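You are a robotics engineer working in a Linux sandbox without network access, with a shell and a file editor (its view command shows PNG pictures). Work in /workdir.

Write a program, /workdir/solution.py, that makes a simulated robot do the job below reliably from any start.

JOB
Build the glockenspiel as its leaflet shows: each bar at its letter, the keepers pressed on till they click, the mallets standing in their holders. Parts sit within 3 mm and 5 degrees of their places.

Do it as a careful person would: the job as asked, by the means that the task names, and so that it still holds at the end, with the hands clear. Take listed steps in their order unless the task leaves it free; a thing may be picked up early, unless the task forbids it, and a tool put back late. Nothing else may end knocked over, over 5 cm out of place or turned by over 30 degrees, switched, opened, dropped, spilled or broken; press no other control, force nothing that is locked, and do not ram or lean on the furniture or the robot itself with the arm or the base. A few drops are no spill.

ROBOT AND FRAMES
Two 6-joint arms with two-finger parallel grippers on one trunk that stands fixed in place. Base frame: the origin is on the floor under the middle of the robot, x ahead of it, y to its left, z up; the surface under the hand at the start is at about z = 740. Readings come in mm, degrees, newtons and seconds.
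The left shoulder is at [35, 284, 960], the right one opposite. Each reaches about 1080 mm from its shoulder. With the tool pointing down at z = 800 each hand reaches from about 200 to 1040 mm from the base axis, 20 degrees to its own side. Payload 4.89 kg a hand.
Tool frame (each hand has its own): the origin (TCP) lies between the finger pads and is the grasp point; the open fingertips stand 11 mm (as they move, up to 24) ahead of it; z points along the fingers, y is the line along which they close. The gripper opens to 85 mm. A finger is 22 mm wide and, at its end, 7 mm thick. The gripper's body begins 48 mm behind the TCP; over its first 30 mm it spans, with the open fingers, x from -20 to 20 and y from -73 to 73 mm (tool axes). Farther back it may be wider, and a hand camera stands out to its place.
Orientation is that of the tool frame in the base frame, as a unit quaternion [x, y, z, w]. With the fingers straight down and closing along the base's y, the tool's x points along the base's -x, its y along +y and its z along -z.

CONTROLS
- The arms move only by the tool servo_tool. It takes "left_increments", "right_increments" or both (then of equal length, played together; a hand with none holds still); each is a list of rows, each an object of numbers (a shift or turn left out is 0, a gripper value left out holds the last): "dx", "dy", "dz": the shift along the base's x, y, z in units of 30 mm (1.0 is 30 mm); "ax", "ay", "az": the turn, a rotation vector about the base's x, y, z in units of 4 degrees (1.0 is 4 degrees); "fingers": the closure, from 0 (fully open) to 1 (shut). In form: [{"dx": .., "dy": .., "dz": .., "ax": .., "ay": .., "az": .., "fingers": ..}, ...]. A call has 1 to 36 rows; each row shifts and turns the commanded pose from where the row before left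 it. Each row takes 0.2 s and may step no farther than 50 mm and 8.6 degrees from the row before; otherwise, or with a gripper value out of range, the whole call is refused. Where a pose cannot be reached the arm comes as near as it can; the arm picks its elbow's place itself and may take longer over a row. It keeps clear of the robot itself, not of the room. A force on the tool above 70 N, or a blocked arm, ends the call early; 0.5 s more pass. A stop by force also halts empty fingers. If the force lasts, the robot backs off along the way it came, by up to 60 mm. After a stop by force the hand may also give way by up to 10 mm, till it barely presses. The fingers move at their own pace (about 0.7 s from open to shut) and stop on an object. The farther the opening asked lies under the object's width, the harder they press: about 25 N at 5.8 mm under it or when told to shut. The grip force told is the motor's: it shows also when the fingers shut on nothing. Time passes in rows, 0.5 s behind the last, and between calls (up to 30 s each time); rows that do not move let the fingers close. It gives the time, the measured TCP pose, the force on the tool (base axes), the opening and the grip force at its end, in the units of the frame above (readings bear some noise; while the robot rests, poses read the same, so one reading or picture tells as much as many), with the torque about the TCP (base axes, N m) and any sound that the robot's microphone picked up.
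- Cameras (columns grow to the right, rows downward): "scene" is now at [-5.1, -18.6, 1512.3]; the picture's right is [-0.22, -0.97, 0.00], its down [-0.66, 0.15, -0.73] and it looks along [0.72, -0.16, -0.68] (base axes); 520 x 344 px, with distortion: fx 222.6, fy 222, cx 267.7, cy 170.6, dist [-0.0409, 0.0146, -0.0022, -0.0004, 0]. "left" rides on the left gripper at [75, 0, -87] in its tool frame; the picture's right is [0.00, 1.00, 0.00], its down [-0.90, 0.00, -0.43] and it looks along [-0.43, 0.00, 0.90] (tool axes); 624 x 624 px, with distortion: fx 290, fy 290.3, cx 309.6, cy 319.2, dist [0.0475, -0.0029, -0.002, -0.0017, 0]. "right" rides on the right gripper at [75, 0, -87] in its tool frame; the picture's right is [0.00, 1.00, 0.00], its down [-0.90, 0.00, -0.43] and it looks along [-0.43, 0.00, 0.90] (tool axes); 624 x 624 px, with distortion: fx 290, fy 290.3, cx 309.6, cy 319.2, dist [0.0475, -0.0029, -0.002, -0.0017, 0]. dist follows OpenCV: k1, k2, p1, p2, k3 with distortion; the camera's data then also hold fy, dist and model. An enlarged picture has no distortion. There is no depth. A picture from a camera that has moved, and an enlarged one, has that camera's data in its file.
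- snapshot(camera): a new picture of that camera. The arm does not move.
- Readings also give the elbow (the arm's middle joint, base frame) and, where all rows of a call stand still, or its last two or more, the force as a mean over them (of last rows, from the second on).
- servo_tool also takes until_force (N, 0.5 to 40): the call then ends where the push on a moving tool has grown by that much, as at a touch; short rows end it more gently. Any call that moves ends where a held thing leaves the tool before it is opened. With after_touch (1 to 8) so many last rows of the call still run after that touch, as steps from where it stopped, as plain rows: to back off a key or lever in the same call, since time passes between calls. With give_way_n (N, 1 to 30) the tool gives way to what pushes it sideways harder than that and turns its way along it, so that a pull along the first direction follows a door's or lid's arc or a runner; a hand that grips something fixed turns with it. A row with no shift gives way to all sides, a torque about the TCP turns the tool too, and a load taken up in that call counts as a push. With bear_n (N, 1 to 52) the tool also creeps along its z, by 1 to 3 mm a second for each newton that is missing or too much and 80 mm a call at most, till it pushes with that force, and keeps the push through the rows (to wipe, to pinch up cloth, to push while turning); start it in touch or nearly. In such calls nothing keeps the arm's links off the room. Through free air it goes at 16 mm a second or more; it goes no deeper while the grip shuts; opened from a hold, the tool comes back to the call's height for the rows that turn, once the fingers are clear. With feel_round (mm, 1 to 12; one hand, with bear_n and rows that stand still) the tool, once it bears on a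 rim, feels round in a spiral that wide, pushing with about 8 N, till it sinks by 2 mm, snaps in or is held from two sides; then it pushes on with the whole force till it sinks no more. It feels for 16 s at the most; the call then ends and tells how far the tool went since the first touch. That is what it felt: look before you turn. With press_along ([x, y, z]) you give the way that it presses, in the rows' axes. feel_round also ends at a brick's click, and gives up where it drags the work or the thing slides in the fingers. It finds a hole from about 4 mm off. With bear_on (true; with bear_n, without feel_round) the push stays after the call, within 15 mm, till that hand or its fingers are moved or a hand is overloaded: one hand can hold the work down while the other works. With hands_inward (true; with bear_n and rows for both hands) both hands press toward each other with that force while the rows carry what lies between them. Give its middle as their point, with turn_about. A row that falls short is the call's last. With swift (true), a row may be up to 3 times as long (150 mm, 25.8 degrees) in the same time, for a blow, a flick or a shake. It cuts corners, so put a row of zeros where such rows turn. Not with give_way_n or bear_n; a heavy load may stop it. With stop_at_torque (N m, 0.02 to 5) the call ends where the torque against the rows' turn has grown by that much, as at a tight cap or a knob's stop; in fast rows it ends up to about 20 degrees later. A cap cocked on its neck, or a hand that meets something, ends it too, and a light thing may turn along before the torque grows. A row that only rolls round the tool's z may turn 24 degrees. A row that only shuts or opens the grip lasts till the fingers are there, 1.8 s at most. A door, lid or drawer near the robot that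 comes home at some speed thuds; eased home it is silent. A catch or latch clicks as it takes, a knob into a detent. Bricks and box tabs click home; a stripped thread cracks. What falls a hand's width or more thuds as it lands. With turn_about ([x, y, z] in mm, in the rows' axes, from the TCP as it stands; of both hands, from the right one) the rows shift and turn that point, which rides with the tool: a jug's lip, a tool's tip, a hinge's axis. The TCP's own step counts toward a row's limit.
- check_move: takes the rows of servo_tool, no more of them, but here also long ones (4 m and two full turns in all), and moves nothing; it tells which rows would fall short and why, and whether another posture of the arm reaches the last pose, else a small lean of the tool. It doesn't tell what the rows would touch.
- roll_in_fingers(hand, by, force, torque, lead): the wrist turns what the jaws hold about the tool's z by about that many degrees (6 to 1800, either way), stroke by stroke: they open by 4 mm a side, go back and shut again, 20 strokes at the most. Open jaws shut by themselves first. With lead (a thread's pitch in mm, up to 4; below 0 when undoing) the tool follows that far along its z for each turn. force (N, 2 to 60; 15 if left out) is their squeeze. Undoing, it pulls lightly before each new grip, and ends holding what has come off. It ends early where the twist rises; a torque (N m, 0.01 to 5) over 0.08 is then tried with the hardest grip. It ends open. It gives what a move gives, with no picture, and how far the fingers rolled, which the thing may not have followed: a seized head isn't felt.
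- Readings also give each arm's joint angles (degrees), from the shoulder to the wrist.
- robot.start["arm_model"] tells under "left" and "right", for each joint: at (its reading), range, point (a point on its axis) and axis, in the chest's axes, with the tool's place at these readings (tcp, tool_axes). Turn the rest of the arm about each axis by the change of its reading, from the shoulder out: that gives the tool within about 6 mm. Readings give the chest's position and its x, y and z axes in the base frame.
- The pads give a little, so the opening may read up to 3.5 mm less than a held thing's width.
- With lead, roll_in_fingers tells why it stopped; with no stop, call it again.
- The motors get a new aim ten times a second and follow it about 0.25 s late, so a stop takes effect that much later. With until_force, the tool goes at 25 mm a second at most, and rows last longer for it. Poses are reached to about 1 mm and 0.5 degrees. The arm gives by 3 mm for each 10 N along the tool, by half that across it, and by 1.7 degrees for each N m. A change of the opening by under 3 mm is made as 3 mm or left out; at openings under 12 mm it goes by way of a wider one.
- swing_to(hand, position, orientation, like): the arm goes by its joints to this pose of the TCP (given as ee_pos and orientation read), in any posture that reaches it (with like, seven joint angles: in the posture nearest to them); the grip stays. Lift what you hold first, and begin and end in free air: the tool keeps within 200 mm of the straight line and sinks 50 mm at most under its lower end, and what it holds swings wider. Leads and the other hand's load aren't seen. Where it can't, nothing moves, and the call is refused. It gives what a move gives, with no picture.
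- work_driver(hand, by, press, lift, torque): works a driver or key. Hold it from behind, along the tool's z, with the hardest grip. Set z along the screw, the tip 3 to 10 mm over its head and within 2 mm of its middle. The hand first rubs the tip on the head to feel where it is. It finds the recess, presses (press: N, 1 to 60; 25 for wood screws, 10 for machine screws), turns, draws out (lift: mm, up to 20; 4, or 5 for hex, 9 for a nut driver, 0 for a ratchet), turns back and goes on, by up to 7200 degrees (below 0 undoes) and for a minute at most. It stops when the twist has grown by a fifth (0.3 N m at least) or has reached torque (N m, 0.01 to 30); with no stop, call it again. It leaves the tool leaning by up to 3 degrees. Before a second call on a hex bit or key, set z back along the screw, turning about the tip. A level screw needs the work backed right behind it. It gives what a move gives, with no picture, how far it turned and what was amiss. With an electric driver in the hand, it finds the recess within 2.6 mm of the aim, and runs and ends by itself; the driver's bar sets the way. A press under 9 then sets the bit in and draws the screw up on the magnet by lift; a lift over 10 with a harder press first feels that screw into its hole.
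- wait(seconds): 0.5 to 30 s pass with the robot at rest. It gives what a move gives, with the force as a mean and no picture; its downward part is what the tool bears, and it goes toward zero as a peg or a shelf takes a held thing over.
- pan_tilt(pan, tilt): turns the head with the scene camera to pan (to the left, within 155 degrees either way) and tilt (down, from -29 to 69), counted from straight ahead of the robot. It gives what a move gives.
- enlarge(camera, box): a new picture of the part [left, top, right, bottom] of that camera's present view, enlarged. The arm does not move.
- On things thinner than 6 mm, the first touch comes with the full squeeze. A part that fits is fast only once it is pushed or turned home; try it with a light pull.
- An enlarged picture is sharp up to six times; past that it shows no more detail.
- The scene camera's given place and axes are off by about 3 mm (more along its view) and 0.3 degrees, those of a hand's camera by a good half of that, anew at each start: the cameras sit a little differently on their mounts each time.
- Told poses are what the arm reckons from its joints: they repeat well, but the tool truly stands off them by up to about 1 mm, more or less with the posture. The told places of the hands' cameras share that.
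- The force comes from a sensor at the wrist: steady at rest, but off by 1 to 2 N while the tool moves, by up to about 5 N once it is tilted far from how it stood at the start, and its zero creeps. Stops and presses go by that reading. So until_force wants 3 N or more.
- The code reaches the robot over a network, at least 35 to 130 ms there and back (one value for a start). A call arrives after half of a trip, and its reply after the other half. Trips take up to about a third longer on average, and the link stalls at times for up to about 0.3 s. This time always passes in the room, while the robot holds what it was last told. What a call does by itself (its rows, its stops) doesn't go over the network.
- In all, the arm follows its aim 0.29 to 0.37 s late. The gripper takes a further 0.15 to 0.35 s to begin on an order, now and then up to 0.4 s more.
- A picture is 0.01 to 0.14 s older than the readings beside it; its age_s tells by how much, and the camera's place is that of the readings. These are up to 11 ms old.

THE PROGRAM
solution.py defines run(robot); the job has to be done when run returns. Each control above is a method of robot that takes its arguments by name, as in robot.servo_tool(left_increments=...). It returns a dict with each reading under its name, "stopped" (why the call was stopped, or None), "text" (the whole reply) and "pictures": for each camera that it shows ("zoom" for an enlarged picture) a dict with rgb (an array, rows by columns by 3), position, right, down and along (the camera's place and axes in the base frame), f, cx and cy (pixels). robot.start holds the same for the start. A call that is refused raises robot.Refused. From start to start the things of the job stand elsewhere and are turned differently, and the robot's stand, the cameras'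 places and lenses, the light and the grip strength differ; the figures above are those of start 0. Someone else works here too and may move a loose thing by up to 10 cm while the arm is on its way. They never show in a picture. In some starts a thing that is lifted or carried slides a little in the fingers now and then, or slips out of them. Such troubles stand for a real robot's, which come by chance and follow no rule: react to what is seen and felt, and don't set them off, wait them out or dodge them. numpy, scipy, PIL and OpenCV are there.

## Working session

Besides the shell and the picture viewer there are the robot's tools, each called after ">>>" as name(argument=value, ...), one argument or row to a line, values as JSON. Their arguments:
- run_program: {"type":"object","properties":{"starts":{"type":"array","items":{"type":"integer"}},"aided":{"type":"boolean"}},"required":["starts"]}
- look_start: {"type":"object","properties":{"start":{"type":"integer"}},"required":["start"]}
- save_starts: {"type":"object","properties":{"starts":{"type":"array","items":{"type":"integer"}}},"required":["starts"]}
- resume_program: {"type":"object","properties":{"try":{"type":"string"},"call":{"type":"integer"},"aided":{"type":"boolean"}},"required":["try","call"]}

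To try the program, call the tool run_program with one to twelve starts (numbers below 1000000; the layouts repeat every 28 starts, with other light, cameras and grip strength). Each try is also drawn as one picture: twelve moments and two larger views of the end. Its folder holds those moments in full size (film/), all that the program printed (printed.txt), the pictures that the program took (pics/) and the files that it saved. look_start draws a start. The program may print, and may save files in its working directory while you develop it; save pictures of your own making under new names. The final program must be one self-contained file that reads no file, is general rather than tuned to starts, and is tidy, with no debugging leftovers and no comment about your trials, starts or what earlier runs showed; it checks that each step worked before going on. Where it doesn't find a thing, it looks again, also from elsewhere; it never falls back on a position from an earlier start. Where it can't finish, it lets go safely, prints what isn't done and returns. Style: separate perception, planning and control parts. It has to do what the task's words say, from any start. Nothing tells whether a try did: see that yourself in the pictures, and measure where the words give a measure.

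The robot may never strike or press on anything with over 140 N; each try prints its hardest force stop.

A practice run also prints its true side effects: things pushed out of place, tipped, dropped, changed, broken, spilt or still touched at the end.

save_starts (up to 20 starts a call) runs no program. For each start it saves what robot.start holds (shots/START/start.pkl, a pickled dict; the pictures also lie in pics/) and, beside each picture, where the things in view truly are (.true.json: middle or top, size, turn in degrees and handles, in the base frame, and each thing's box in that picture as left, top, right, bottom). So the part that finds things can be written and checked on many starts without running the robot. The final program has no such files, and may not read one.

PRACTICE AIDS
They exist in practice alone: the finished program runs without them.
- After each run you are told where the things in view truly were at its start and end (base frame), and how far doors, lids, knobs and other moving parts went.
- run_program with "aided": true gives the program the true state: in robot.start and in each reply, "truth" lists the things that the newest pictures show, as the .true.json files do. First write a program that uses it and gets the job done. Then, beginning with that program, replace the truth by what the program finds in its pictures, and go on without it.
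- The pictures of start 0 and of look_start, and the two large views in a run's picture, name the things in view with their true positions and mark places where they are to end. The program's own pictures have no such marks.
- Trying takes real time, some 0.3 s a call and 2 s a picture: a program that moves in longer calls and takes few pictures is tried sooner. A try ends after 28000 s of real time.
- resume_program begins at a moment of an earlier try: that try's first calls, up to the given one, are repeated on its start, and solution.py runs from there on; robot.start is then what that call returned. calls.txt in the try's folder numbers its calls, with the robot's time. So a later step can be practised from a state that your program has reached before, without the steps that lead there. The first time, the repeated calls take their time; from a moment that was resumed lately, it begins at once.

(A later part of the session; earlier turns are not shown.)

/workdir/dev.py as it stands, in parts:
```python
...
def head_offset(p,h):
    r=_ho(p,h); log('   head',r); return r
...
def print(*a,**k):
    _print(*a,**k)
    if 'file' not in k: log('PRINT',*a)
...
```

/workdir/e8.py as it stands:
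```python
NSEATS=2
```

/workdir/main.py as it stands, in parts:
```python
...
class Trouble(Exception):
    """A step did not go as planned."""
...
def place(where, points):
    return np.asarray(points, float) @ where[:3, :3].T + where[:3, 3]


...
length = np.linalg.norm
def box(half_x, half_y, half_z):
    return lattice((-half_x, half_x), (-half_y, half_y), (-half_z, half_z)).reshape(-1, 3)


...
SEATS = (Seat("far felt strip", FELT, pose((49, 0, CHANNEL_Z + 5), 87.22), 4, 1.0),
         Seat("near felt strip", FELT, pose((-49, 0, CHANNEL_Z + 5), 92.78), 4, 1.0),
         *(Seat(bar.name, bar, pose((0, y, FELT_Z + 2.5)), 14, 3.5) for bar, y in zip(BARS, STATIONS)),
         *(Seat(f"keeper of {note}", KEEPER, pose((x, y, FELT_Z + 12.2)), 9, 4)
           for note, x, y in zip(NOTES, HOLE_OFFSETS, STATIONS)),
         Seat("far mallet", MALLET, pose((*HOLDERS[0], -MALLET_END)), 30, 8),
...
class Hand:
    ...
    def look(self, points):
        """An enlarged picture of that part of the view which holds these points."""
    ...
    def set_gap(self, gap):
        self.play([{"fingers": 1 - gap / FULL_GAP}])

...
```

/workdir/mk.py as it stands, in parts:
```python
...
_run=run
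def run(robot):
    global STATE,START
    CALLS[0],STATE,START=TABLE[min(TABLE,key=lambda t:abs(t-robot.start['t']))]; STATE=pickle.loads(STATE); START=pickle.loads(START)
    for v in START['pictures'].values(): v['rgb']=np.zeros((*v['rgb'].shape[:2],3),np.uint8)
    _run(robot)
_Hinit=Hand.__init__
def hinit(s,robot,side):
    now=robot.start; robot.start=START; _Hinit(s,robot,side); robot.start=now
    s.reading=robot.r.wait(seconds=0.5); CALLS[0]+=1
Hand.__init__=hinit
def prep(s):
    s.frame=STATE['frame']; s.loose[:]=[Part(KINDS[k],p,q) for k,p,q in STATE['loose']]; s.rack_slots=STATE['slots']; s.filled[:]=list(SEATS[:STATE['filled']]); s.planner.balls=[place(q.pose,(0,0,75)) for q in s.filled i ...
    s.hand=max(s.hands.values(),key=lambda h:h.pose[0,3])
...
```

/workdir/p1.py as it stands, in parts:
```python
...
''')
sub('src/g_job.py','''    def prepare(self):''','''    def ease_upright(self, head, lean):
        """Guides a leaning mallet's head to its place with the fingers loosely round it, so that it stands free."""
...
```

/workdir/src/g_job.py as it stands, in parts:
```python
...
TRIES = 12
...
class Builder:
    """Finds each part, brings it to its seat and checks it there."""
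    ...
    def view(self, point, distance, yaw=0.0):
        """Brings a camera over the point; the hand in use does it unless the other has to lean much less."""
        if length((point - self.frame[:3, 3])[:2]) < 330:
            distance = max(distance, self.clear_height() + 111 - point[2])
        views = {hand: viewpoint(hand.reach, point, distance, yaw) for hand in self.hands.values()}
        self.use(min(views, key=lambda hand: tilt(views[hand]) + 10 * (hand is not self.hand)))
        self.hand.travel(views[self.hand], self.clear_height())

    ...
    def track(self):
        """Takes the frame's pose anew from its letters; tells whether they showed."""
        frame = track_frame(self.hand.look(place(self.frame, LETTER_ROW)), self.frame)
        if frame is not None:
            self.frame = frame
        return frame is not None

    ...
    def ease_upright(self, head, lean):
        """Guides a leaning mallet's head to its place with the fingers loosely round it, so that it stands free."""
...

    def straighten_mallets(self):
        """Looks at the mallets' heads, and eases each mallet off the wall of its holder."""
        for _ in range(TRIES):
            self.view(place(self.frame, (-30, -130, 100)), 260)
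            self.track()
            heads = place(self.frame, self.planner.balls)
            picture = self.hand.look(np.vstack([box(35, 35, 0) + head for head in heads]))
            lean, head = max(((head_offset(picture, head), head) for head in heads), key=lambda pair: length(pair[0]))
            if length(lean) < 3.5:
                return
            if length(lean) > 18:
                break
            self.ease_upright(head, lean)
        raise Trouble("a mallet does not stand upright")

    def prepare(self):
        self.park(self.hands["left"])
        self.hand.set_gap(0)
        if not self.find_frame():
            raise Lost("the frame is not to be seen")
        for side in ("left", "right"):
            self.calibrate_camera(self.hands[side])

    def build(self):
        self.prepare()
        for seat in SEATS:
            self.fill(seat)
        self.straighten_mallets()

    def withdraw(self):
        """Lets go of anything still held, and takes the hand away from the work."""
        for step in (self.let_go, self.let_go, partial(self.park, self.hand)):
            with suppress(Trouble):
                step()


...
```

```bash
cd /workdir && cat src/e_plan.py src/f_move.py; cat dev.py e0.py
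```

```text
# =============================================================================
# Planning
# =============================================================================
CLEARANCE = 9.0


class Reach:
    """Tells how far an arm is from being stretched out."""

    def __init__(self, model, chest):
        points, axes = np.array(model["point"], float), np.array(model["axis"], float)
        sideways = axes[1] / length(axes[1])
        flat = points - np.outer(points @ sideways, sideways)
        self.base = points[0] + chest
        self.links = length(flat[3] - flat[1]) + length(flat[4] - flat[3])
        self.offset = (points[5] - points[0]) @ sideways
        self.forearm_to_wrist = length(flat[6] - flat[5] - axes[6] * ((flat[6] - flat[5]) @ axes[6]))
        self.wrist_to_tip = abs((np.array(model["tcp"]) - points[5]) @ axes[6]) + FINGERTIP

    def spare(self, hand):
        up = hand[:3, 2]
        wrist = hand[:3, 3] + up * self.wrist_to_tip - self.base
        heading = np.arctan2(wrist[1], wrist[0]) - np.arcsin(np.clip(self.offset / length(wrist[:2]), -1, 1))
        ahead = np.array([np.cos(heading), np.sin(heading), 0])
        link = np.cross([-ahead[1], ahead[0], 0], up)
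        end = wrist - self.forearm_to_wrist * link / length(link)
        return self.links - np.hypot(end @ ahead, end[2])

    def drawn_in(self, hand, margin=4.0):
        """The pose, moved towards the arm's base if it is out of reach."""
        for _ in range(3):
            inward = (self.base - hand[:3, 3]) * [1, 1, 0]
            hand = shifted(hand, inward / length(inward) * max(0.0, margin - self.spare(hand)))
        return hand


def glide(start, end, pace):
    """Poses along a straight way, one for each row, slow at both ends."""
    turn = angles(end) - angles(start)
    shift = end[:3, 3] - start[:3, 3]
    tcp_way = length(shift) + np.radians(np.abs(turn).sum()) * FINGERTIP
    count = int(np.ceil(max(tcp_way / pace, np.abs(turn).sum() / 5.0, 1)))
    shares = (1 - np.cos(np.pi * np.arange(1, count + 1) / count)) / 2
    return [pose(start[:3, 3] + share * shift, *(angles(start) + share * turn)) for share in shares]


def leaning_back(reach, point, upright):
    """The hand pose `upright`, given from the point, leaned about it as far as the arm's reach calls for."""
    inward = reach.base - point
    heading = np.degrees(np.arctan2(inward[1], inward[0]))
    for lean in range(0, 41, 4):
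        hand = pose(point, heading, lean) @ pose(yaw=-heading) @ upright
        if reach.spare(hand) > 12:
            break
    return hand


def viewpoint(reach, point, distance, yaw=0.0, pitch=0.0, roll=0.0):
    """The hand pose whose camera shows the point clear of the fingers."""
    upright = pose((0, 0, 0), yaw, pitch, roll) @ pose((75 - 0.14 * distance, 0, distance - 111))
    return leaning_back(reach, point, upright)


@dataclass(eq=False)
class Hold:
    """A hand's pose in a part's axes; it still grips when it is `slack` mm higher."""
    pose: np.ndarray
    cost: float
    slack: float


def flat_holds(kind, depth, alongs, pitches, rolls):
    """Holds across a felt or a bar, with the fingertips' middle at `depth(pitch)`."""
    for along, aside, pitch, roll in itertools.product(alongs, (0, -2.5, 2.5), pitches, rolls):
        where = pose((along, aside, depth(pitch)), 0, pitch, roll)
        edges = place(where, lattice((-11, 11), (-kind.width / 2, kind.width / 2)))[..., 2]
        bite = kind.corners[:, 2].max() - edges.min(0).max()
        yield Hold(where, 0.3 * abs(along) + 4 * abs(aside) + 0.4 * abs(pitch) * (kind is FELT), bite - 2.5)


def holds(part, cramped):
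    """The ways to hold a part; fewer if it is to go among others."""
    def corner_at(height):
        return lambda pitch: height + 11 * abs(np.sin(np.radians(pitch)))

    if part.kind is FELT:
        alongs, pitches = ((0, -38, 38), (0, -10)) if cramped else (range(-114, 115, 19), (15, 0, -10, -25))
        return list(flat_holds(FELT, corner_at(0.5), alongs, pitches, (0,)))
    if part.kind in BARS:
        choices = [((0,), (0, -10, -15, -20, -25), (0, -5, 5, -10, 10))]
        if not cramped:
            alongs = np.linspace(-1, 1, 11) * (part.kind.size / 2 - 10)
            choices += [((0, -12), (-25, -33), (-13, 13, -16, 16)), (alongs, (30, 15, 0, -15, -30), (0, -10, 10))]
        return [hold for choice in choices for hold in flat_holds(part.kind, lambda pitch: -4, *choice)]
    if part.kind.family == "edge":
        alongs = np.linspace(-1, 1, 9) * (part.kind.size / 2 - 12)
        return [replace(hold, pose=pose(yaw=yaw) @ hold.pose) for yaw in (0, 180)
                for hold in flat_holds(part.kind, corner_at(-11), alongs, (15, 0, -15), (0, -12, 12))]
    if part.kind is MALLET:
        return [Hold(pose(pitch=pitch) @ pose((0, 0, -4), yaw), 0, 5.5) for pitch, yaw in ((-50, 0), (-90, 0), (-90, 180))]
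    if tilt(part.pose) < 45:
        return [Hold(pose((-0.16 * pitch, 0, corner_at(-4.5)(pitch)), 0, pitch), 0, 3 if cramped else 8)
                for pitch in (0, -10, -15, -20, -25, -30)]
    level = pose(pitch=-tilt(part.pose))
    by_sides = [Hold(level @ pose((-along * np.sign(lean), 0, 1), 0, lean) @ pose(yaw=yaw), along, 8)
                for lean in (35, -35) for along in (2, 5) for yaw in (0, 180)]
    by_ends = [Hold(level @ pose(yaw=yaw) @ pose((aside, 0, -3.5)), abs(aside), 8) for yaw in (90, -90) for aside in (0, -7, 7)]
    return by_sides + by_ends


def tilt(where):
    return np.degrees(np.arccos(np.clip(where[2, 2], -1, 1)))


def twins(kind, where):
    """The poses in which the part looks as it does at this one."""
    if kind.family == "edge":
        return [where]
    spins = kind in (KEEPER, MALLET) and abs(where[2, 2]) > 0.7
    return [where @ pose(yaw=yaw) for yaw in range(0, 360, 15 if spins else 180)]


@dataclass(eq=False)
class Transfer:
    """A hand takes a part at `start` and brings it to `end`; `hold` is the hand's pose in the part's axes."""
    cost: float
    hand: object
    kind: Kind
    hold: np.ndarray
    slack: float
    start: np.ndarray
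    end: np.ndarray


class Planner:
    """Chooses the hand, the hold and, where one hold won't do, a place for changing it."""

    def __init__(self, hands, loose, filled):
        self.hands, self.loose, self.filled = hands, loose, filled
        self.blocked, self.balls = [], []

    def strain(self, hand, frame, where):
        """How awkward a pose is for the hand; without end if it is out of reach or the hand would hit something."""
        spare = min(hand.reach.spare(where), hand.reach.spare(raised(where, 30))) if where[2, 2] > 0.5 else 0
        if spare < 9:
            return np.inf
        yaw, pitch, roll = angles(where)
        local = inverse(frame) @ where
        body = place(local, HAND_BODY)
        hits = np.any(body[:, 2] < skyline(body)) or np.any(body[:, 0] > LEAFLET_X)
        for x, y, z in place(inverse(local), np.reshape(self.balls, (-1, 3))):
            hits |= -120 < x < 80 and abs(y) < 95 and z > -20
        if hits or abs(yaw) > 125:
            return np.inf
        return 0.2 * abs(pitch) + 0.5 * abs(roll) + 0.02 * abs(yaw) + 0.4 * max(22 - spare, 0)

    def crowding(self, part, frame, hand):
        """How much of the fingers, and of some room around them, would be within other things."""
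        room = place(hand, finger_points(part.kind.width + PLAY + 3) * (1.15, 1, 1))
        crowded = np.zeros(len(room), bool)
        for other in self.loose:
            if length(other.middle - hand[:3, 3]) < other.kind.size + 30:
                crowded |= other.contains(room)
        if part.picture and part.foot > frame[2, 3] + TABLE_Z + 4:
            local = place(inverse(frame), room)
            crowded |= cluttered(part.picture, room) & (local[:, 2] < MAT_Z + 17) & ~over_plate(local, -3)
        return crowded.sum()

    def grips(self, part, frame, hold, cramped):
        """Cost, part pose and lift of each way to take the part by this hold, the fingers clear of the ground."""
        plate = frame[2, 3]
        for start in twins(part.kind, part.pose):
            if (start @ hold.pose)[2, 2] < 0.5:
                continue
            fingers = place(start @ hold.pose, finger_points(part.kind.width + PLAY))
            if part.foot < plate + TABLE_Z + 4:
                floor = np.where(over_board(part, fingers, plate + MAT_Z), MAT_Z, TABLE_Z)
            else:
                floor = ground(place(inverse(frame), fingers), self.filled)
            lift = max((plate + floor + 1.2 - fingers[:, 2]).max(), 0)
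            hand = raised(start @ hold.pose, lift)
            failures = sum(length(np.concatenate(difference(hand, other))) < 15 for other in self.blocked)
            if lift <= hold.slack and not (failures and cramped):
                yield hold.cost + 3 * lift + 40 * failures + self.crowding(part, frame, hand), start, lift

    def transfer(self, part, frame, ends, cramped):
        """The easiest way to bring the part to one of these (cost, pose) pairs, or None."""
        best, least = None, np.inf
        for hold in sorted(holds(part, cramped), key=lambda hold: hold.cost):
            grips = list(self.grips(part, frame, hold, cramped)) if hold.cost + min(ends, key=first)[0] < least else []
            for hand in self.hands if grips else ():
                take, start, lift = min(((cost + self.strain(hand, frame, raised(start @ hold.pose, lift)), start, lift)
                                         for cost, start, lift in grips), key=first)
                if take >= least:
                    continue
                held = inverse(start) @ raised(start @ hold.pose, lift)
                put, end = min(((cost + self.strain(hand, frame, end @ held) + length(difference(start, end)[1]) / 45, end)
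                                for cost, end in ends), key=first)
                if take + put < least:
                    least = take + put
                    best = Transfer(least, hand, part.kind, held, hold.slack - lift, start, end)
        return best

    def to_seat(self, part, frame, seat):
        if part.kind is not seat.kind or tilt(part.pose) > 45 and part.kind is KEEPER:
            return None
        rolls = (0, -5, 5, -10, 10, -15, 15, -20, 20) if seat.kind is FELT else (0,)
        ends = [(0.5 * abs(roll), resting(seat.kind, end @ pose(roll=roll), Part(seat.kind, end).foot))
                for end in twins(seat.kind, frame @ seat.pose) for roll in rolls]
        return self.transfer(part, frame, ends, cramped=True)

    def to_press(self, frame, top):
        """The hand and its pose for pressing with the shut fingertips on a keeper's top."""
        ends = [top @ pose(pitch=pitch) @ pose((9 * (pitch < 0), 0, 0)) for pitch in range(0, -31, -5)]
        cost, hand, end = min(((self.strain(hand, frame, end), hand, end) for hand in self.hands for end in ends), key=first)
        if cost == np.inf:
            raise Trouble("it is out of reach")
        return hand, end

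    def to_spot(self, part, frame, seat, spots):
        """The way to the spot from which the part gets to its seat best."""
        ends = []
        for spot in spots:
            onward = self.to_seat(Part(part.kind, spot), frame, seat)
            ends += [((onward.cost if onward else 200) + cost, resting(part.kind, end, Part(part.kind, spot).foot))
                     for cost, end in ways_to_set_down(part, frame, spot)]
        return self.transfer(part, frame, ends, cramped=False) if ends else None


def ways_to_set_down(part, frame, spot):
    """Cost and pose for letting go of the part at a spot. A toppled one is tipped to fall the right way up."""
    if part.kind is KEEPER and tilt(part.pose) > 45:
        righted = [(0, pose(spot[:3, 3], yaw, tilt(part.pose) - 70)) for yaw in range(0, 360, 30)]
        return righted + [(50, pose(spot[:3, 3], yaw, tilt(part.pose))) for yaw in (120, 180, 240)]
    if part.kind.family == "edge":
        face_known = not over_plate(place(inverse(frame), part.middle), 20)
        return [(0, spot @ pose(yaw=yaw, roll=30 * face_known)) for yaw in (0, 180)]
    return [(0, end) for end in twins(part.kind, spot)]


def carry_height(move, frame, start, end):
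    """The height over the plate at which the held part clears all under the hand's way from `start` to `end`."""
    body = place(inverse(move.hold), np.vstack([move.kind.corners * share for share in (0.2, 0.6, 1)]))
    return max(skyline(place(inverse(frame) @ hand, body)).max() for hand in (start, *glide(start, end, 10))) + CLEARANCE


def first(items):
    return items[0]


def resting(kind, where, level):
    """The pose, raised or lowered till the part's lowest point is at this level."""
    return raised(where, level - Part(kind, where).foot)


def free_spots(kind, frame, rack_slots, others):
    """Poses at which a part can be put down clear of the others: on the mat before the frame, or on a rack."""
    lying = pose(yaw=90, pitch=88 if kind is MALLET else 0)
    spots = [resting(kind, frame @ pose((x, y, 0)) @ lying, frame[2, 3] + MAT_Z)
             for x in (-130, -160) for y in ((-100, -20, 60) if kind is KEEPER else (-20,))]
    if kind in BARS:
        spots = [*rack_slots, *spots]

    def spine(part):
        ends = part.corners[np.argsort(part.kind.corners[:, np.ptp(part.kind.corners, axis=0).argmax()])[[0, -1]]]
        return np.linspace(*ends, 30)[:, :2]

    return [spot for spot in spots if all(
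        length(spine(Part(kind, spot))[:, None] - spine(other), axis=2).min() > 24 for other in others)]


# =============================================================================
# Control
# =============================================================================
class Hand:
    """One arm with its gripper and camera."""

    def __init__(self, robot, side):
        self.robot, self.side = robot, side
        self.reading = robot.start
        self.reach = Reach(robot.start["arm_model"][side], np.array(robot.start["chest position"]))
        self.mount, self.gains = np.zeros(6), np.ones(3)
        self.first_picture = Picture(robot.start["pictures"][side])
        self.camera_in_hand = inverse(self.pose) @ self.first_picture.camera

    @property
    def pose(self):
        tcp = pose(self.reading[f"{self.side}_ee_pos"])
        tcp[:3, :3] = Rotation.from_quat(self.reading[f"{self.side}_orientation"]).as_matrix()
        return tcp @ inverse(TCP_IN_HAND)

    @property
    def gap(self):
        return self.reading[f"{self.side}_finger_gap"]

    @property
    def force(self):
        return np.array(self.reading[f"{self.side}_ft_force"])

    def order(self, control, **arguments):
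        try:
            return control(**arguments)
        except self.robot.Refused as refusal:
            raise Trouble(f"the robot refused: {refusal}") from refusal

    def as_first_seen(self, where, points):
        """Points that stand to the first picture as these would to a picture taken from `where`."""
        return place(self.first_picture.camera @ inverse(where @ self.camera_in_hand), points)

    def would_show(self, where, points):
        return self.first_picture.shows(self.as_first_seen(where, points))

    def look(self, points):
        """An enlarged picture of that part of the view which holds these points."""
        pixels = self.first_picture.pixels(self.as_first_seen(self.pose, points))
        size = np.array(self.first_picture.rgb.shape[1::-1])
        low, high = np.clip(pixels.min(0) - 8, 0, size), np.clip(pixels.max(0) + 8, 0, size)
        side = np.clip((high - low).max(), size.min() / 6, size.min())
        corner = np.clip((low + high - side) / 2, 0, size - side)
        window = [int(edge) for edge in (*corner, *(corner + side))]
        reply = self.order(self.robot.enlarge, camera=self.side, box=window)
        return Picture(reply["pictures"]["zoom"], self.mount, self.gains)

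    def play(self, rows, **options):
        """Runs rows in as many calls as they need; tells whether a force stopped them."""
        for done in range(0, len(rows), 36):
            options[f"{self.side}_increments"] = rows[done:done + 36]
            self.reading = self.order(self.robot.servo_tool, **options)
            if self.reading["stopped"]:
                return True
        return False

    def rows_through(self, poses):
        tcps = [where @ TCP_IN_HAND for where in (self.pose, *poses)]
        return [row(*difference(a, b)) for a, b in zip(tcps, tcps[1:])]

    def move(self, *targets, gap=None, pace=30.0):
        """Glides through free air to each of these poses in turn."""
        path, start = [], self.pose
        for target in targets:
            path += glide(start, target, pace)
            start = target
        rows = self.rows_through([self.reach.drawn_in(where) for where in path])
        if gap is not None:
            rows[0]["fingers"] = 1 - gap / FULL_GAP
        if self.play(rows):
            raise Trouble(f"a move was stopped: {self.reading['stopped']}")

    def travel(self, target, height, gap=None, pace=30.0):
        """Goes up to this height, across, and down to the target."""
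        start = self.pose
        corners = [raised(end, height - end[2, 3]) for end in (start, target) if end[2, 3] < height - 2]
        self.move(*corners, target, gap=gap, pace=pace)

    def settle(self, target):
        """Takes out what is left of the way to the target, in the servo's smallest steps."""
        if length(difference(self.pose, target)[0]) > 6:
            self.move(target)
        for _ in range(4):
            shift, turn = difference(self.pose @ TCP_IN_HAND, target @ TCP_IN_HAND)
            if length(shift) > 8:
                raise Trouble(f"the {self.side} hand does not get to its place")
            shift = np.round(shift / SERVO_SHIFT) * SERVO_SHIFT * (np.abs(shift) > 0.6 * SERVO_SHIFT)
            turn = np.round(turn / SERVO_TURN) * SERVO_TURN * (np.abs(turn) > 0.6 * SERVO_TURN)
            if not (shift.any() or turn.any()):
                return
            self.play([row(shift, turn), {}])

    def set_gap(self, gap):
        self.play([{"fingers": 1 - gap / FULL_GAP}])

    @property
    def squeezes(self):
        return self.reading[f"{self.side}_gripper_force"] > 5

    def holds(self, kind):
        return self.squeezes and kind.width - 4 < self.gap < kind.width + 2.5

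    def feel(self, way, force, step=1.0):
        """Goes this way till it meets that force; tells how many mm of the way are left."""
        goal, count = self.pose[:3, 3] + way, int(np.ceil(length(way) / step))
        self.play([row(np.divide(way, count))] * count, until_force=force)
        return (goal - self.pose[:3, 3]) @ way / length(way)

    def bear(self, force, **options):
        """Pushes straight down with this force for a second."""
        self.play([{}] * 5, bear_n=force, press_along=[0, 0, -1], **options)

    def heard_click(self):
        return any(line.startswith("heard") and ("snap" in line or "click" in line)
                   for line in self.reading["text"].splitlines())


def row(shift, turn=(0, 0, 0)):
    values = [*np.divide(shift, 30), *np.divide(turn, 4)]
    return {name: float(value) for name, value in zip(("dx", "dy", "dz", "ax", "ay", "az"), values)}
import pickle, sys, os, traceback
from PIL import Image
np.set_printoptions(precision=2,suppress=True,linewidth=250)
def show(p): return np.r_[p[:3,3],angles(p)]
LOG=open('log.txt','w'); CALLS=[0]; B=[None]; NP=[0]
def log(*a): print('[%d]'%CALLS[0],*a,file=LOG,flush=True)
def loc(p):
    import warnings
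    with warnings.catch_warnings():
        warnings.simplefilter('ignore'); return show(inverse(B[0].frame)@p)
class Proxy:
    def __init__(s,r): s.r=r; s.start=r.start; s.Refused=r.Refused
    def __getattr__(s,n):
        f=getattr(s.r,n)
        def g(**k):
            rep=f(**k); CALLS[0]+=1
            if n=='servo_tool':
                side='left' if 'left_increments' in k else 'right'; rows=k[side+'_increments']
                opts={a:b for a,b in k.items() if 'increments' not in a and a!='press_along'}
                extra=[l for l in rep['text'].split('\n') if l and not l.startswith(('t:','left_','right_','chest','head','right joints','left joints'))]
                if opts or extra or (len(rows)==1 and 'fingers' in rows[0]):
                    h=B[0].hands[side]; h.reading=rep
                    log('    ',side[0],len(rows),opts,loc(h.pose),'F',h.force,'T',np.array(rep[side+'_ft_torque'])*10,'gap',h.gap,rep[side+'_gripper_force'],' | '.join(extra)[:330])
            return rep
        return g
def overlay(part,tag,guess=None):
    p=part.picture; im=np.clip(p.rgb*1.2,0,255).astype(np.uint8).copy()
    for w,c in ((guess,(255,0,255)),(part.pose,(0,255,0))):
        if w is None: continue
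        for u in p.pixels(place(w,outline(p,part.kind,w)[0])): cv2.circle(im,(int(round(u[0])),int(round(u[1]))),1,c,-1)
    cv2.putText(im,'%d %s %.2f'%(CALLS[0],tag,part.support),(5,22),0,0.7,(255,255,0),2)
    Image.fromarray(im).save('o%04d_%s.jpg'%(CALLS[0],tag),quality=85)
_fit=fit_part
def fit_part(picture,kind,guess,spread,reach=4.0):
    part=_fit(picture,kind,guess,spread,reach); who=sys._getframe(1).f_code.co_name
    if who in ('take','carry','sits','grounded','fit_held'):
        d=inverse(guess)@part.pose
        log('  fit',who,kind.name,'s%.2f'%part.support,loc(part.pose),'d',np.r_[d[:3,3],Rotation.from_matrix(d[:3,:3]).as_rotvec(degrees=True)],'off %.1f'%offset(part,guess))
        overlay(part,who,guess)
    return part
_fme=fit_mallet_end
def fit_mallet_end(picture,guess):
    part=_fme(picture,guess); d=inverse(guess)@part.pose
    log('  fit end s%.2f'%part.support,loc(part.pose),'d',np.r_[d[:3,3],Rotation.from_matrix(d[:3,:3]).as_rotvec(degrees=True)],'tip',loc(part.pose@pose((0,0,MALLET_END)))[:3])
    overlay(replace(part,kind=MALLET_FOOT),'end',guess); return part
_ffs=fit_from_side
def fit_from_side(picture,kind,guess):
    part=_ffs(picture,kind,guess); log('  side s%.2f'%part.support,loc(guess),'->',loc(part.pose)); overlay(part,'side',guess); return part
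def wrap(name,before=None,after=None):
    f=getattr(Builder,name)
    def g(s,*a,**k):
        if before: before(s,*a)
        r=f(s,*a,**k)
        if after: after(s,r,*a)
        return r
    setattr(Builder,name,g)
_init=Builder.__init__
def init(s,robot):
    B[0]=s; st=dict(globals().get('START',robot.start)); st.pop('truth',None)
    st['pictures']={k:{**v,'rgb':np.zeros((*np.shape(v['rgb'])[:2],1),np.uint8)[:,:,:0]} for k,v in st['pictures'].items()}
    pickle.dump(st,open('start.pkl','wb')); _init(s,Proxy(robot))
Builder.__init__=init
def save(s,seat):
    log('SEAT',seat.name,'t',s.hand.reading['t'])
    pickle.dump(dict(frame=s.frame,loose=[(KINDS.index(p.kind),p.pose,p.support) for p in s.loose],slots=s.rack_slots,filled=len(s.filled),hand=s.hand.side,
        cal={k:(h.mount,h.gains) for k,h in s.hands.items()}),open('state_%d.pkl'%CALLS[0],'wb'))
KINDS=[FELT,*BARS,KEEPER,MALLET,*ON_EDGE.values()]
wrap('fill',save)
wrap('ease_upright',lambda s,h,l: log('  ease',place(inverse(s.frame),h),l))
_ho=head_offset
def head_offset(p,h):
    r=_ho(p,h); log('   head',r); return r
wrap('take',lambda s,m,*a: log('  take',m.hand.side,'cost %.0f'%m.cost,loc(m.start@m.hold),'->',loc(m.end@m.hold)))
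wrap('calibrate_camera',None,lambda s,r,h: log('cal',h.side,h.mount,h.gains,show(s.frame)))
wrap('track',None,lambda s,r,*a: log('  track',r,show(s.frame)[:4]))
wrap('examine',None,lambda s,r,h: log('  examine',h.kind.name,loc(h.pose)[:3],'s%.2f'%h.support,'->',r and loc(r.pose)))
_print=print
def print(*a,**k):
    _print(*a,**k)
    if 'file' not in k: log('PRINT',*a)
_move=Hand.move
def mv(s,*a,**k):
    _move(s,*a,**k)
    lag=s.pose[:3,3]-s.reach.drawn_in(a[-1])[:3,3]
    if length(lag)>2.5 and sys._getframe(1).f_code.co_name!='release': log('     lag',lag,'spare %.0f %.0f'%(s.reach.spare(a[-1]),s.reach.spare(s.pose)),s.reading[s.side+'_joint angles'])
Hand.move=mv
_look=Hand.look
def lk(s,pts):
    p=_look(s,pts); Image.fromarray(np.clip(p.rgb*1.2,0,255).astype(np.uint8)).save('p%04d.jpg'%CALLS[0],quality=85)
    pickle.dump((p.told,p.camera,p.focal,p.middle,s.gains,B[0].frame,s.pose),open('p%04d.pkl'%CALLS[0],'wb')); return p
Hand.look=lk
```

>>> resume_program(
  try="041_start35",
  call=426,
  aided=true,
)

```text
start 35: the program ran to its end; ended at 932 s after 102 calls; force stops 0; side effects: none; picture: runs/044_start35/film.png
truly, at the start (base frame, mm): felt strip middle [763.0, -214.0, 753.0], turned -90.0 degrees; mallet middle [652.0, -193.0, 761.0], turned 0.0 degrees; felt strip middle [726.0, -214.0, 753.0], turned -90.0 degrees; mallet middle [687.0, -225.0, 761.0], turned 180.0 degrees; low c note bar middle [829.0, 73.0, 758.0], turned 0.0 degrees; d note bar middle [886.0, -501.0, 758.0], turned 0.0 degrees; e note bar middle [943.0, 73.0, 758.0], turned 0.0 degrees; f note bar middle [772.0, -501.0, 758.0], turned 0.0 degrees; g note bar middle [772.0, 73.0, 758.0], turned 0.0 degrees; a note bar middle [943.0,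 -501.0, 758.0], turned 0.0 degrees; b note bar middle [886.0, 73.0, 758.0], turned 0.0 degrees; high c note bar middle [829.0, -501.0, 758.0], turned 0.0 degrees; rubber keeper middle [699.0, -41.0, 755.0], turned -23.0 degrees; rubber keeper middle [702.0, -450.0, 755.0], turned -122.0 degrees; rubber keeper middle [668.0, 44.0, 755.0], turned -90.0 degrees; rubber keeper middle [649.0, -495.0, 755.0], turned 78.0 degrees
truly, at the end (base frame, mm): felt strip middle [842.0, -195.0, 785.0], turned -87.0 degrees; mallet middle [914.0, -376.0, 869.0], turned 18.0 degrees; felt strip middle [940.0, -195.0, 785.0], turned -93.0 degrees; mallet middle [862.0, -376.0, 869.0], turned 163.0 degrees; low c note bar middle [891.0, -61.0, 792.0], turned -90.0 degrees; d note bar middle [890.0, -99.0, 792.0], turned 90.0 degrees; e note bar middle [890.0, -137.0, 792.0], turned 90.0 degrees; f note bar middle [891.0, -175.0, 792.0], turned 90.0 degrees; g note bar middle [891.0, -213.0, 792.0], turned -90.0 degrees; a note bar middle [890.0, -251.0, 792.0], turned -90.0 degrees; b note bar middle [891.0, -289.0, 792.0], turned -90.0 degrees; high c note bar middle [891.0, -328.0, 792.0], turned 90.0 degrees; rubber keeper middle [933.0, -100.0, 802.0], turned -23.0 degrees; rubber keeper middle [930.0, -138.0, 802.0], turned -90.0 degrees; rubber keeper middle [935.0, -62.0, 802.0], turned -136.0 degrees; rubber keeper middle [929.0, -176.0, 802.0], turned -88.0 degrees
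The glockenspiel is built.
```

>>> resume_program(
  try="041_start36",
  call=579,
  aided=true,
)

```text
start 36: the program ran to its end; ended at 1273 s after 75 calls; force stops 0; side effects: none; picture: runs/045_start36/film.png
truly, at the start (base frame, mm): felt strip middle [813.0, -64.0, 753.0], turned -90.0 degrees; mallet middle [702.0, -43.0, 761.0], turned 0.0 degrees; felt strip middle [776.0, -64.0, 753.0], turned -90.0 degrees; mallet middle [737.0, -75.0, 761.0], turned 180.0 degrees; low c note bar middle [879.0, 223.0, 758.0], turned 0.0 degrees; d note bar middle [936.0, -351.0, 758.0], turned 0.0 degrees; e note bar middle [993.0, 223.0, 758.0], turned 0.0 degrees; f note bar middle [822.0, -351.0, 758.0], turned 0.0 degrees; g note bar middle [822.0, 223.0, 758.0], turned 0.0 degrees; a note bar middle [993.0, -351.0, 758.0], turned 0.0 degrees; b note bar middle [936.0, 223.0, 758.0], turned 0.0 degrees; high c note bar middle [879.0, -351.0, 758.0], turned 0.0 degrees; rubber keeper middle [745.0, 85.0, 755.0], turned -8.0 degrees; rubber keeper middle [780.0, -268.0, 755.0], turned 104.0 degrees; rubber keeper middle [718.0, 194.0, 755.0], turned -90.0 degrees; rubber keeper middle [718.0, -322.0, 755.0], turned -90.0 degrees
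truly, at the end (base frame, mm): felt strip middle [991.0, -46.0, 785.0], turned -93.0 degrees; mallet middle [963.0, -226.0, 869.0], turned 18.0 degrees; felt strip middle [893.0, -45.0, 785.0], turned -87.0 degrees; mallet middle [912.0, -226.0, 869.0], turned 165.0 degrees; low c note bar middle [941.0, 88.0, 792.0], turned 89.0 degrees; d note bar middle [941.0, 49.0, 792.0], turned -90.0 degrees; e note bar middle [941.0, 12.0, 792.0], turned 90.0 degrees; f note bar middle [942.0, -26.0, 792.0], turned -90.0 degrees; g note bar middle [941.0, -65.0, 792.0], turned -90.0 degrees; a note bar middle [941.0, -102.0, 792.0], turned 90.0 degrees; b note bar middle [941.0, -141.0, 792.0], turned -90.0 degrees; high c note bar middle [941.0, -179.0, 792.0], turned -90.0 degrees; rubber keeper middle [983.0, 50.0, 802.0], turned -10.0 degrees; rubber keeper middle [981.0, 12.0, 802.0], turned -88.0 degrees; rubber keeper middle [986.0, 88.0, 802.0], turned -82.0 degrees; rubber keeper middle [980.0, -26.0, 802.0], turned 51.0 degrees
Stopped: a mallet does not stand upright
The glockenspiel is built.
```

>>> resume_program(
  try="041_start33",
  call=491,
  aided=true,
)

```text
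start 33: the program ran to its end; ended at 1081 s after 75 calls; force stops 0; side effects: none; picture: runs/046_start33/film.png
truly, at the start (base frame, mm): felt strip middle [813.0, -164.0, 753.0], turned -90.0 degrees; mallet middle [702.0, -143.0, 761.0], turned 0.0 degrees; felt strip middle [776.0, -164.0, 753.0], turned -90.0 degrees; mallet middle [737.0, -175.0, 761.0], turned 180.0 degrees; low c note bar middle [879.0, 123.0, 758.0], turned 0.0 degrees; d note bar middle [936.0, -451.0, 758.0], turned 0.0 degrees; e note bar middle [993.0, 123.0, 758.0], turned 0.0 degrees; f note bar middle [822.0, -451.0, 758.0], turned 0.0 degrees; g note bar middle [822.0, 123.0, 758.0], turned 0.0 degrees; a note bar middle [993.0, -451.0, 758.0], turned 0.0 degrees; b note bar middle [936.0, 123.0, 758.0], turned 0.0 degrees; high c note bar middle [879.0, -451.0, 758.0], turned 0.0 degrees; rubber keeper middle [752.0, 72.0, 755.0], turned 129.0 degrees; rubber keeper middle [769.0, -404.0, 755.0], turned 175.0 degrees; rubber keeper middle [709.0, 120.0, 755.0], turned -98.0 degrees; rubber keeper middle [718.0, -422.0, 755.0], turned -90.0 degrees
truly, at the end (base frame, mm): felt strip middle [892.0, -146.0, 785.0], turned -87.0 degrees; mallet middle [966.0, -325.0, 869.0], turned 15.0 degrees; felt strip middle [991.0, -145.0, 785.0], turned -93.0 degrees; mallet middle [911.0, -325.0, 869.0], turned 165.0 degrees; low c note bar middle [941.0, -12.0, 792.0], turned 90.0 degrees; d note bar middle [941.0, -51.0, 792.0], turned 90.0 degrees; e note bar middle [941.0, -88.0, 792.0], turned -90.0 degrees; f note bar middle [941.0, -126.0, 792.0], turned 90.0 degrees; g note bar middle [941.0, -164.0, 792.0], turned -90.0 degrees; a note bar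 middle [941.0, -202.0, 792.0], turned 90.0 degrees; b note bar middle [941.0, -240.0, 792.0], turned -90.0 degrees; high c note bar middle [941.0, -278.0, 792.0], turned 90.0 degrees; rubber keeper middle [980.0, -88.0, 802.0], turned -84.0 degrees; rubber keeper middle [985.0, -12.0, 802.0], turned -93.0 degrees; rubber keeper middle [979.0, -126.0, 802.0], turned -17.0 degrees; rubber keeper middle [972.0, -278.0, 802.0], turned -129.0 degrees
Stopped: a mallet does not stand upright
The glockenspiel is built.
```

```bash
cd /workdir && for r in 044_start35 045_start36 046_start33; do echo == $r; grep -n -E "ease|head|PRINT|lag|track" runs/$r/log.txt | tail -32 | cut -c1-200; done; ls runs/045_start36 | tail -30; cat mo.py
```

```text
== 044_start35
8:[442]   track True [ 888.7  -195.    760.76    0.04]
10:[446]   track True [ 888.88 -194.91  760.8     0.09]
14:[454]   track True [ 888.39 -194.97  761.15    0.02]
15:[455]    head [-8.55  0.36  0.  ]
23:[476]   track True [ 888.76 -194.83  760.85    0.02]
25:[480]   track True [ 888.77 -194.9   760.79    0.11]
29:[490]   track True [ 888.56 -195.    760.86    0.03]
30:[491]    head [-7.93  0.45  0.  ]
31:[493]   track True [ 888.69 -194.99  761.1     0.04]
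32:[494]    head [-8.82  1.01  0.  ]
33:[494]    head [-8.2   0.69  0.  ]
34:[494]   ease [  22.  -180.7  207. ] [-8.82  1.01  0.  ]
35:[504]   track True [ 888.5  -195.14  760.94    0.04]
36:[505]    head [-3.3   5.27  0.  ]
37:[505]    head [-8.16  0.48  0.  ]
38:[505]   ease [ -30.  -180.7  207. ] [-8.16  0.48  0.  ]
39:[517]   track True [ 888.47 -194.99  761.12    0.02]
40:[518]    head [-3.43  5.21  0.  ]
41:[518]    head [-0.71  1.04  0.  ]
42:[518]   ease [  22.  -180.7  207. ] [-3.43  5.21  0.  ]
43:[526]   track True [ 888.43 -195.13  761.11    0.02]
44:[527]    head [ 1.99 -0.98  0.  ]
45:[527]    head [ 1.38 -0.13  0.  ]
46:[528] PRINT The glockenspiel is built.
== 045_start36
8:[595]   track True [940.29 -44.24 761.7   -0.11]
10:[599]   track True [940.71 -44.29 761.5   -0.09]
14:[608]   track True [939.77 -44.17 761.92  -0.11]
15:[609]    head [-6.31 -3.31  0.  ]
23:[626]   track True [940.44 -44.42 761.82  -0.14]
25:[630]   track True [940.39 -44.28 761.65  -0.07]
29:[640]   track True [939.8  -43.99 762.15  -0.11]
30:[641]    head [ 2.3  -0.32  0.  ]
31:[643]   track True [939.95 -44.08 762.08  -0.13]
32:[644]    head [-6.18 -3.39  0.  ]
33:[644]    head [ 2.34 -0.31  0.  ]
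34:[644]   ease [  22.  -180.7  207. ] [-6.18 -3.39  0.  ]
35:[652]   track True [940.01 -44.24 761.94  -0.13]
36:[653]    head [inf inf inf]
37:[653]    head [ 0.83 -0.37  0.  ]
38:[653] PRINT Stopped: a mallet does not stand upright
39:[654] PRINT The glockenspiel is built.
== 046_start33
8:[506]   track True [ 941.87 -144.95  760.73    0.12]
10:[510]   track True [ 942.08 -144.98  760.83    0.11]
14:[519]   track True [ 941.84 -145.15  760.9     0.14]
15:[520]    head [7.4 2.9 0. ]
23:[538]   track True [ 942.05 -145.12  760.79    0.11]
25:[542]   track True [ 942.24 -144.92  760.88    0.11]
29:[551]   track True [ 941.8  -144.84  761.01    0.16]
30:[552]    head [8.64 1.82 0.  ]
31:[554]   track True [ 941.83 -144.89  760.76    0.16]
32:[555]    head [7.17 2.79 0.  ]
33:[555]    head [8.52 1.9  0.  ]
34:[555]   ease [ -30.  -180.7  207. ] [8.52 1.9  0.  ]
35:[564]   track True [ 941.91 -144.99  760.88    0.16]
36:[565]    head [inf inf inf]
37:[565]    head [0.35 2.35 0.  ]
38:[565] PRINT Stopped: a mallet does not stand upright
39:[566] PRINT The glockenspiel is built.
p0615.jpg
p0615.pkl
p0617.jpg
p0617.pkl
p0619.jpg
p0619.pkl
p0626.jpg
p0626.pkl
p0630.jpg
p0630.pkl
p0631.jpg
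p0631.pkl
p0640.jpg
p0640.pkl
p0641.jpg
p0641.pkl
p0643.jpg
p0643.pkl
p0644.jpg
p0644.pkl
p0652.jpg
p0652.pkl
p0653.jpg
p0653.pkl
pics
printed.txt
solution.py
start.pkl
state_581.pkl
state_609.pkl
from tools import *
import sys
ims=[]
for a in sys.argv[1:]:
    if '_start' in a: run=a; continue
    if a.startswith('p'): f=f'runs/{run}/p{int(a[1:]):04d}.jpg'
    elif a.startswith('f'): f=sorted(glob.glob(f'runs/{run}/film/*'))[int(a[1:])]
    else: f=sorted(glob.glob(f'runs/{run}/o{int(a):04d}_*.jpg'))[0]
    im=np.array(Image.open(f))[:,:,:3]
    ims.append(cv2.resize(im,(624,int(624*im.shape[0]/im.shape[1]))))
montage(ims,3 if len(ims) in (3,5,6) else min(4,len(ims)),'v/a.png',0.7 if len(ims) in (4,7,8) else 0.9)
```

```bash
cd /workdir && python3 mo.py 045_start36 p644 p653 046_start33 p555 p565
```

```text
(no output)
```

View /workdir/v/a.png

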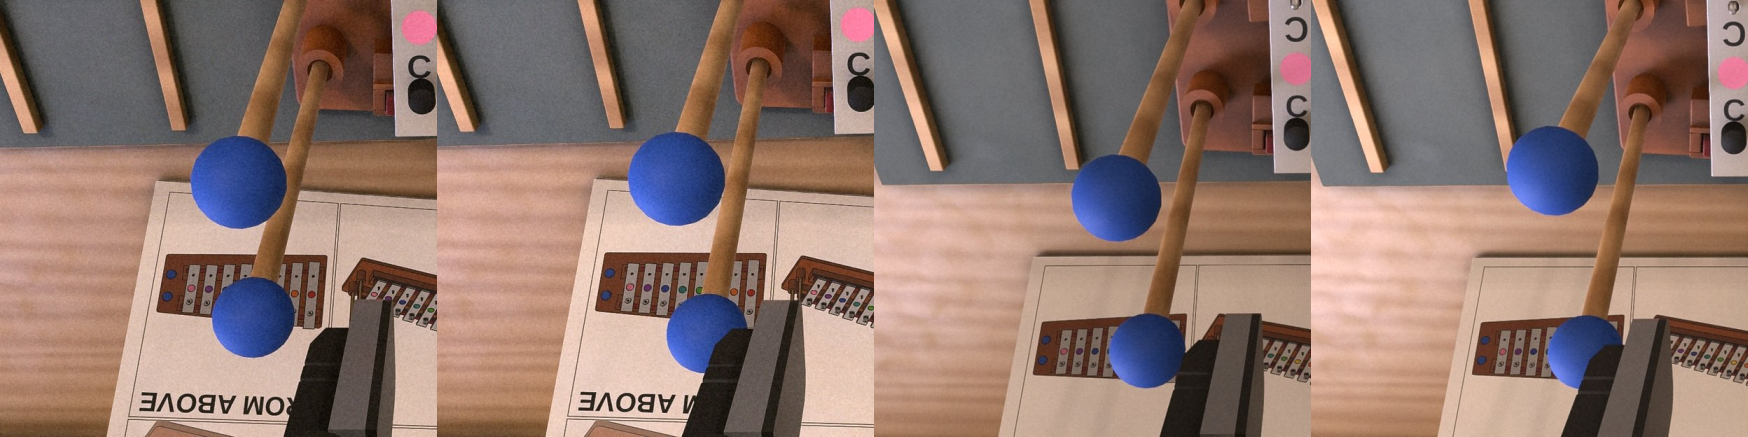

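```bash
cd /workdir && cat ed.py && python3 - <<'E'
from ed import *
import re
p='src/g_job.py'; s=open(p).read()
old=s[s.index('    def straighten_mallets'):s.index('    def prepare')]
new='''    def straighten_mallets(self):
        """Looks at the mallets' heads, from two places by turns, and eases each mallet off the wall of its holder."""
        for attempt in range(TRIES):
            self.hand.set_gap(0)
            self.view(place(self.frame, (-25, -115 + 15 * (attempt % 2), 100)), 260)
            self.track()
            heads = place(self.frame, self.planner.balls)
            picture = self.hand.look(np.vstack([box(35, 35, 0) + head for head in heads]))
            lean, head = max(((head_offset(picture, head), head) for head in heads), key=lambda pair: length(pair[0]))
            if length(lean) < 3.5:
                return
            if length(lean) < 18:
                self.ease_upright(head, lean)
        raise Trouble("a mallet does not stand upright")

'''
s=s.replace(old,new)
old=s[s.index('def run(robot)'):]
new='''def run(robot):
    builder = Builder(robot)
    try:
        builder.build()
        print("The glockenspiel is built.")
    except (Trouble, Lost) as trouble:
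        print(f"Not finished: {trouble}.")
        for seat in SEATS:
            if seat not in builder.filled:
                print(f"Not put in: {seat.name}.")
    builder.withdraw()
'''
s=s.replace(old,new)
open(p,'w').write(s)
E
python3 mk.py e8.py 041_start35 426 041_start36 579 041_start33 491
```

```text
def sub(f,a,b,n=1):
    f='/workdir/'+f
    s=open(f).read(); assert s.count(a)>=1,(f,a); open(f,'w').write(s.replace(a,b) if n==0 else s.replace(a,b,n))
def cut(f,a,b,new=''):
    f='/workdir/'+f
    s=open(f).read(); i=s.index(a); j=s.index(b,i); open(f,'w').write(s[:i]+new+s[j:])
[749.7, 1127.2, 932.6]
```

>>> resume_program(
  try="041_start36",
  call=579,
  aided=true,
)

```text
start 36: the program ran to its end; ended at 1257 s after 67 calls; force stops 0; side effects: none; picture: runs/047_start36/film.png
truly, at the start (base frame, mm): felt strip middle [813.0, -64.0, 753.0], turned -90.0 degrees; mallet middle [702.0, -43.0, 761.0], turned 0.0 degrees; felt strip middle [776.0, -64.0, 753.0], turned -90.0 degrees; mallet middle [737.0, -75.0, 761.0], turned 180.0 degrees; low c note bar middle [879.0, 223.0, 758.0], turned 0.0 degrees; d note bar middle [936.0, -351.0, 758.0], turned 0.0 degrees; e note bar middle [993.0, 223.0, 758.0], turned 0.0 degrees; f note bar middle [822.0, -351.0, 758.0], turned 0.0 degrees; g note bar middle [822.0, 223.0, 758.0], turned 0.0 degrees; a note bar middle [993.0, -351.0, 758.0], turned 0.0 degrees; b note bar middle [936.0, 223.0, 758.0], turned 0.0 degrees; high c note bar middle [879.0, -351.0, 758.0], turned 0.0 degrees; rubber keeper middle [745.0, 85.0, 755.0], turned -8.0 degrees; rubber keeper middle [780.0, -268.0, 755.0], turned 104.0 degrees; rubber keeper middle [718.0, 194.0, 755.0],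 turned -90.0 degrees; rubber keeper middle [718.0, -322.0, 755.0], turned -90.0 degrees
truly, at the end (base frame, mm): felt strip middle [991.0, -46.0, 785.0], turned -93.0 degrees; mallet middle [964.0, -227.0, 869.0], turned 15.0 degrees; felt strip middle [893.0, -45.0, 785.0], turned -87.0 degrees; mallet middle [911.0, -226.0, 869.0], turned 164.0 degrees; low c note bar middle [941.0, 88.0, 792.0], turned 89.0 degrees; d note bar middle [941.0, 49.0, 792.0], turned -90.0 degrees; e note bar middle [941.0, 12.0, 792.0], turned 90.0 degrees; f note bar middle [942.0, -26.0, 792.0], turned -90.0 degrees; g note bar middle [941.0, -65.0, 792.0], turned -90.0 degrees; a note bar middle [941.0, -102.0, 792.0], turned 90.0 degrees; b note bar middle [941.0, -141.0, 792.0], turned -90.0 degrees; high c note bar middle [941.0, -179.0, 792.0], turned -90.0 degrees; rubber keeper middle [983.0, 50.0, 802.0], turned -10.0 degrees; rubber keeper middle [977.0, -64.0, 802.0], turned 121.0 degrees; rubber keeper middle [981.0, 12.0, 802.0], turned -88.0 degrees; rubber keeper middle [986.0, 88.0, 802.0], turned -82.0 degrees
The glockenspiel is built.
```

>>> resume_program(
  try="041_start33",
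  call=491,
  aided=true,
)

```text
start 33: the program ran to its end; ended at 1096 s after 88 calls; force stops 0; side effects: none; picture: runs/048_start33/film.png
truly, at the start (base frame, mm): felt strip middle [813.0, -164.0, 753.0], turned -90.0 degrees; mallet middle [702.0, -143.0, 761.0], turned 0.0 degrees; felt strip middle [776.0, -164.0, 753.0], turned -90.0 degrees; mallet middle [737.0, -175.0, 761.0], turned 180.0 degrees; low c note bar middle [879.0, 123.0, 758.0], turned 0.0 degrees; d note bar middle [936.0, -451.0, 758.0], turned 0.0 degrees; e note bar middle [993.0, 123.0, 758.0], turned 0.0 degrees; f note bar middle [822.0, -451.0, 758.0], turned 0.0 degrees; g note bar middle [822.0, 123.0, 758.0], turned 0.0 degrees; a note bar middle [993.0, -451.0, 758.0], turned 0.0 degrees; b note bar middle [936.0, 123.0, 758.0], turned 0.0 degrees; high c note bar middle [879.0, -451.0, 758.0], turned 0.0 degrees; rubber keeper middle [752.0, 72.0, 755.0], turned 129.0 degrees; rubber keeper middle [769.0, -404.0, 755.0], turned 175.0 degrees; rubber keeper middle [709.0, 120.0, 755.0], turned -98.0 degrees; rubber keeper middle [718.0, -422.0, 755.0], turned -90.0 degrees
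truly, at the end (base frame, mm): felt strip middle [892.0, -146.0, 785.0], turned -87.0 degrees; mallet middle [963.0, -326.0, 869.0], turned 13.0 degrees; felt strip middle [991.0, -145.0, 785.0], turned -93.0 degrees; mallet middle [911.0, -326.0, 869.0], turned 165.0 degrees; low c note bar middle [941.0, -12.0, 792.0], turned 90.0 degrees; d note bar middle [941.0, -51.0, 792.0], turned 90.0 degrees; e note bar middle [941.0, -88.0, 792.0], turned -90.0 degrees; f note bar middle [941.0, -126.0, 792.0], turned 90.0 degrees; g note bar middle [941.0, -164.0, 792.0], turned -90.0 degrees; a note bar middle [941.0, -202.0, 792.0], turned 90.0 degrees; b note bar middle [941.0, -240.0, 792.0], turned -90.0 degrees; high c note bar middle [941.0, -278.0, 792.0], turned 90.0 degrees; rubber keeper middle [983.0, -50.0, 802.0], turned 144.0 degrees; rubber keeper middle [980.0, -88.0, 802.0], turned -84.0 degrees; rubber keeper middle [985.0, -12.0, 802.0], turned -93.0 degrees; rubber keeper middle [972.0, -278.0, 802.0], turned -129.0 degrees
The glockenspiel is built.
```

```bash
cd /workdir && cp -r src src_049 && python3 mk.py e0.py && python3 -c "import ast;ast.parse(open('solution.py').read())"
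```

```text
(no output)
```

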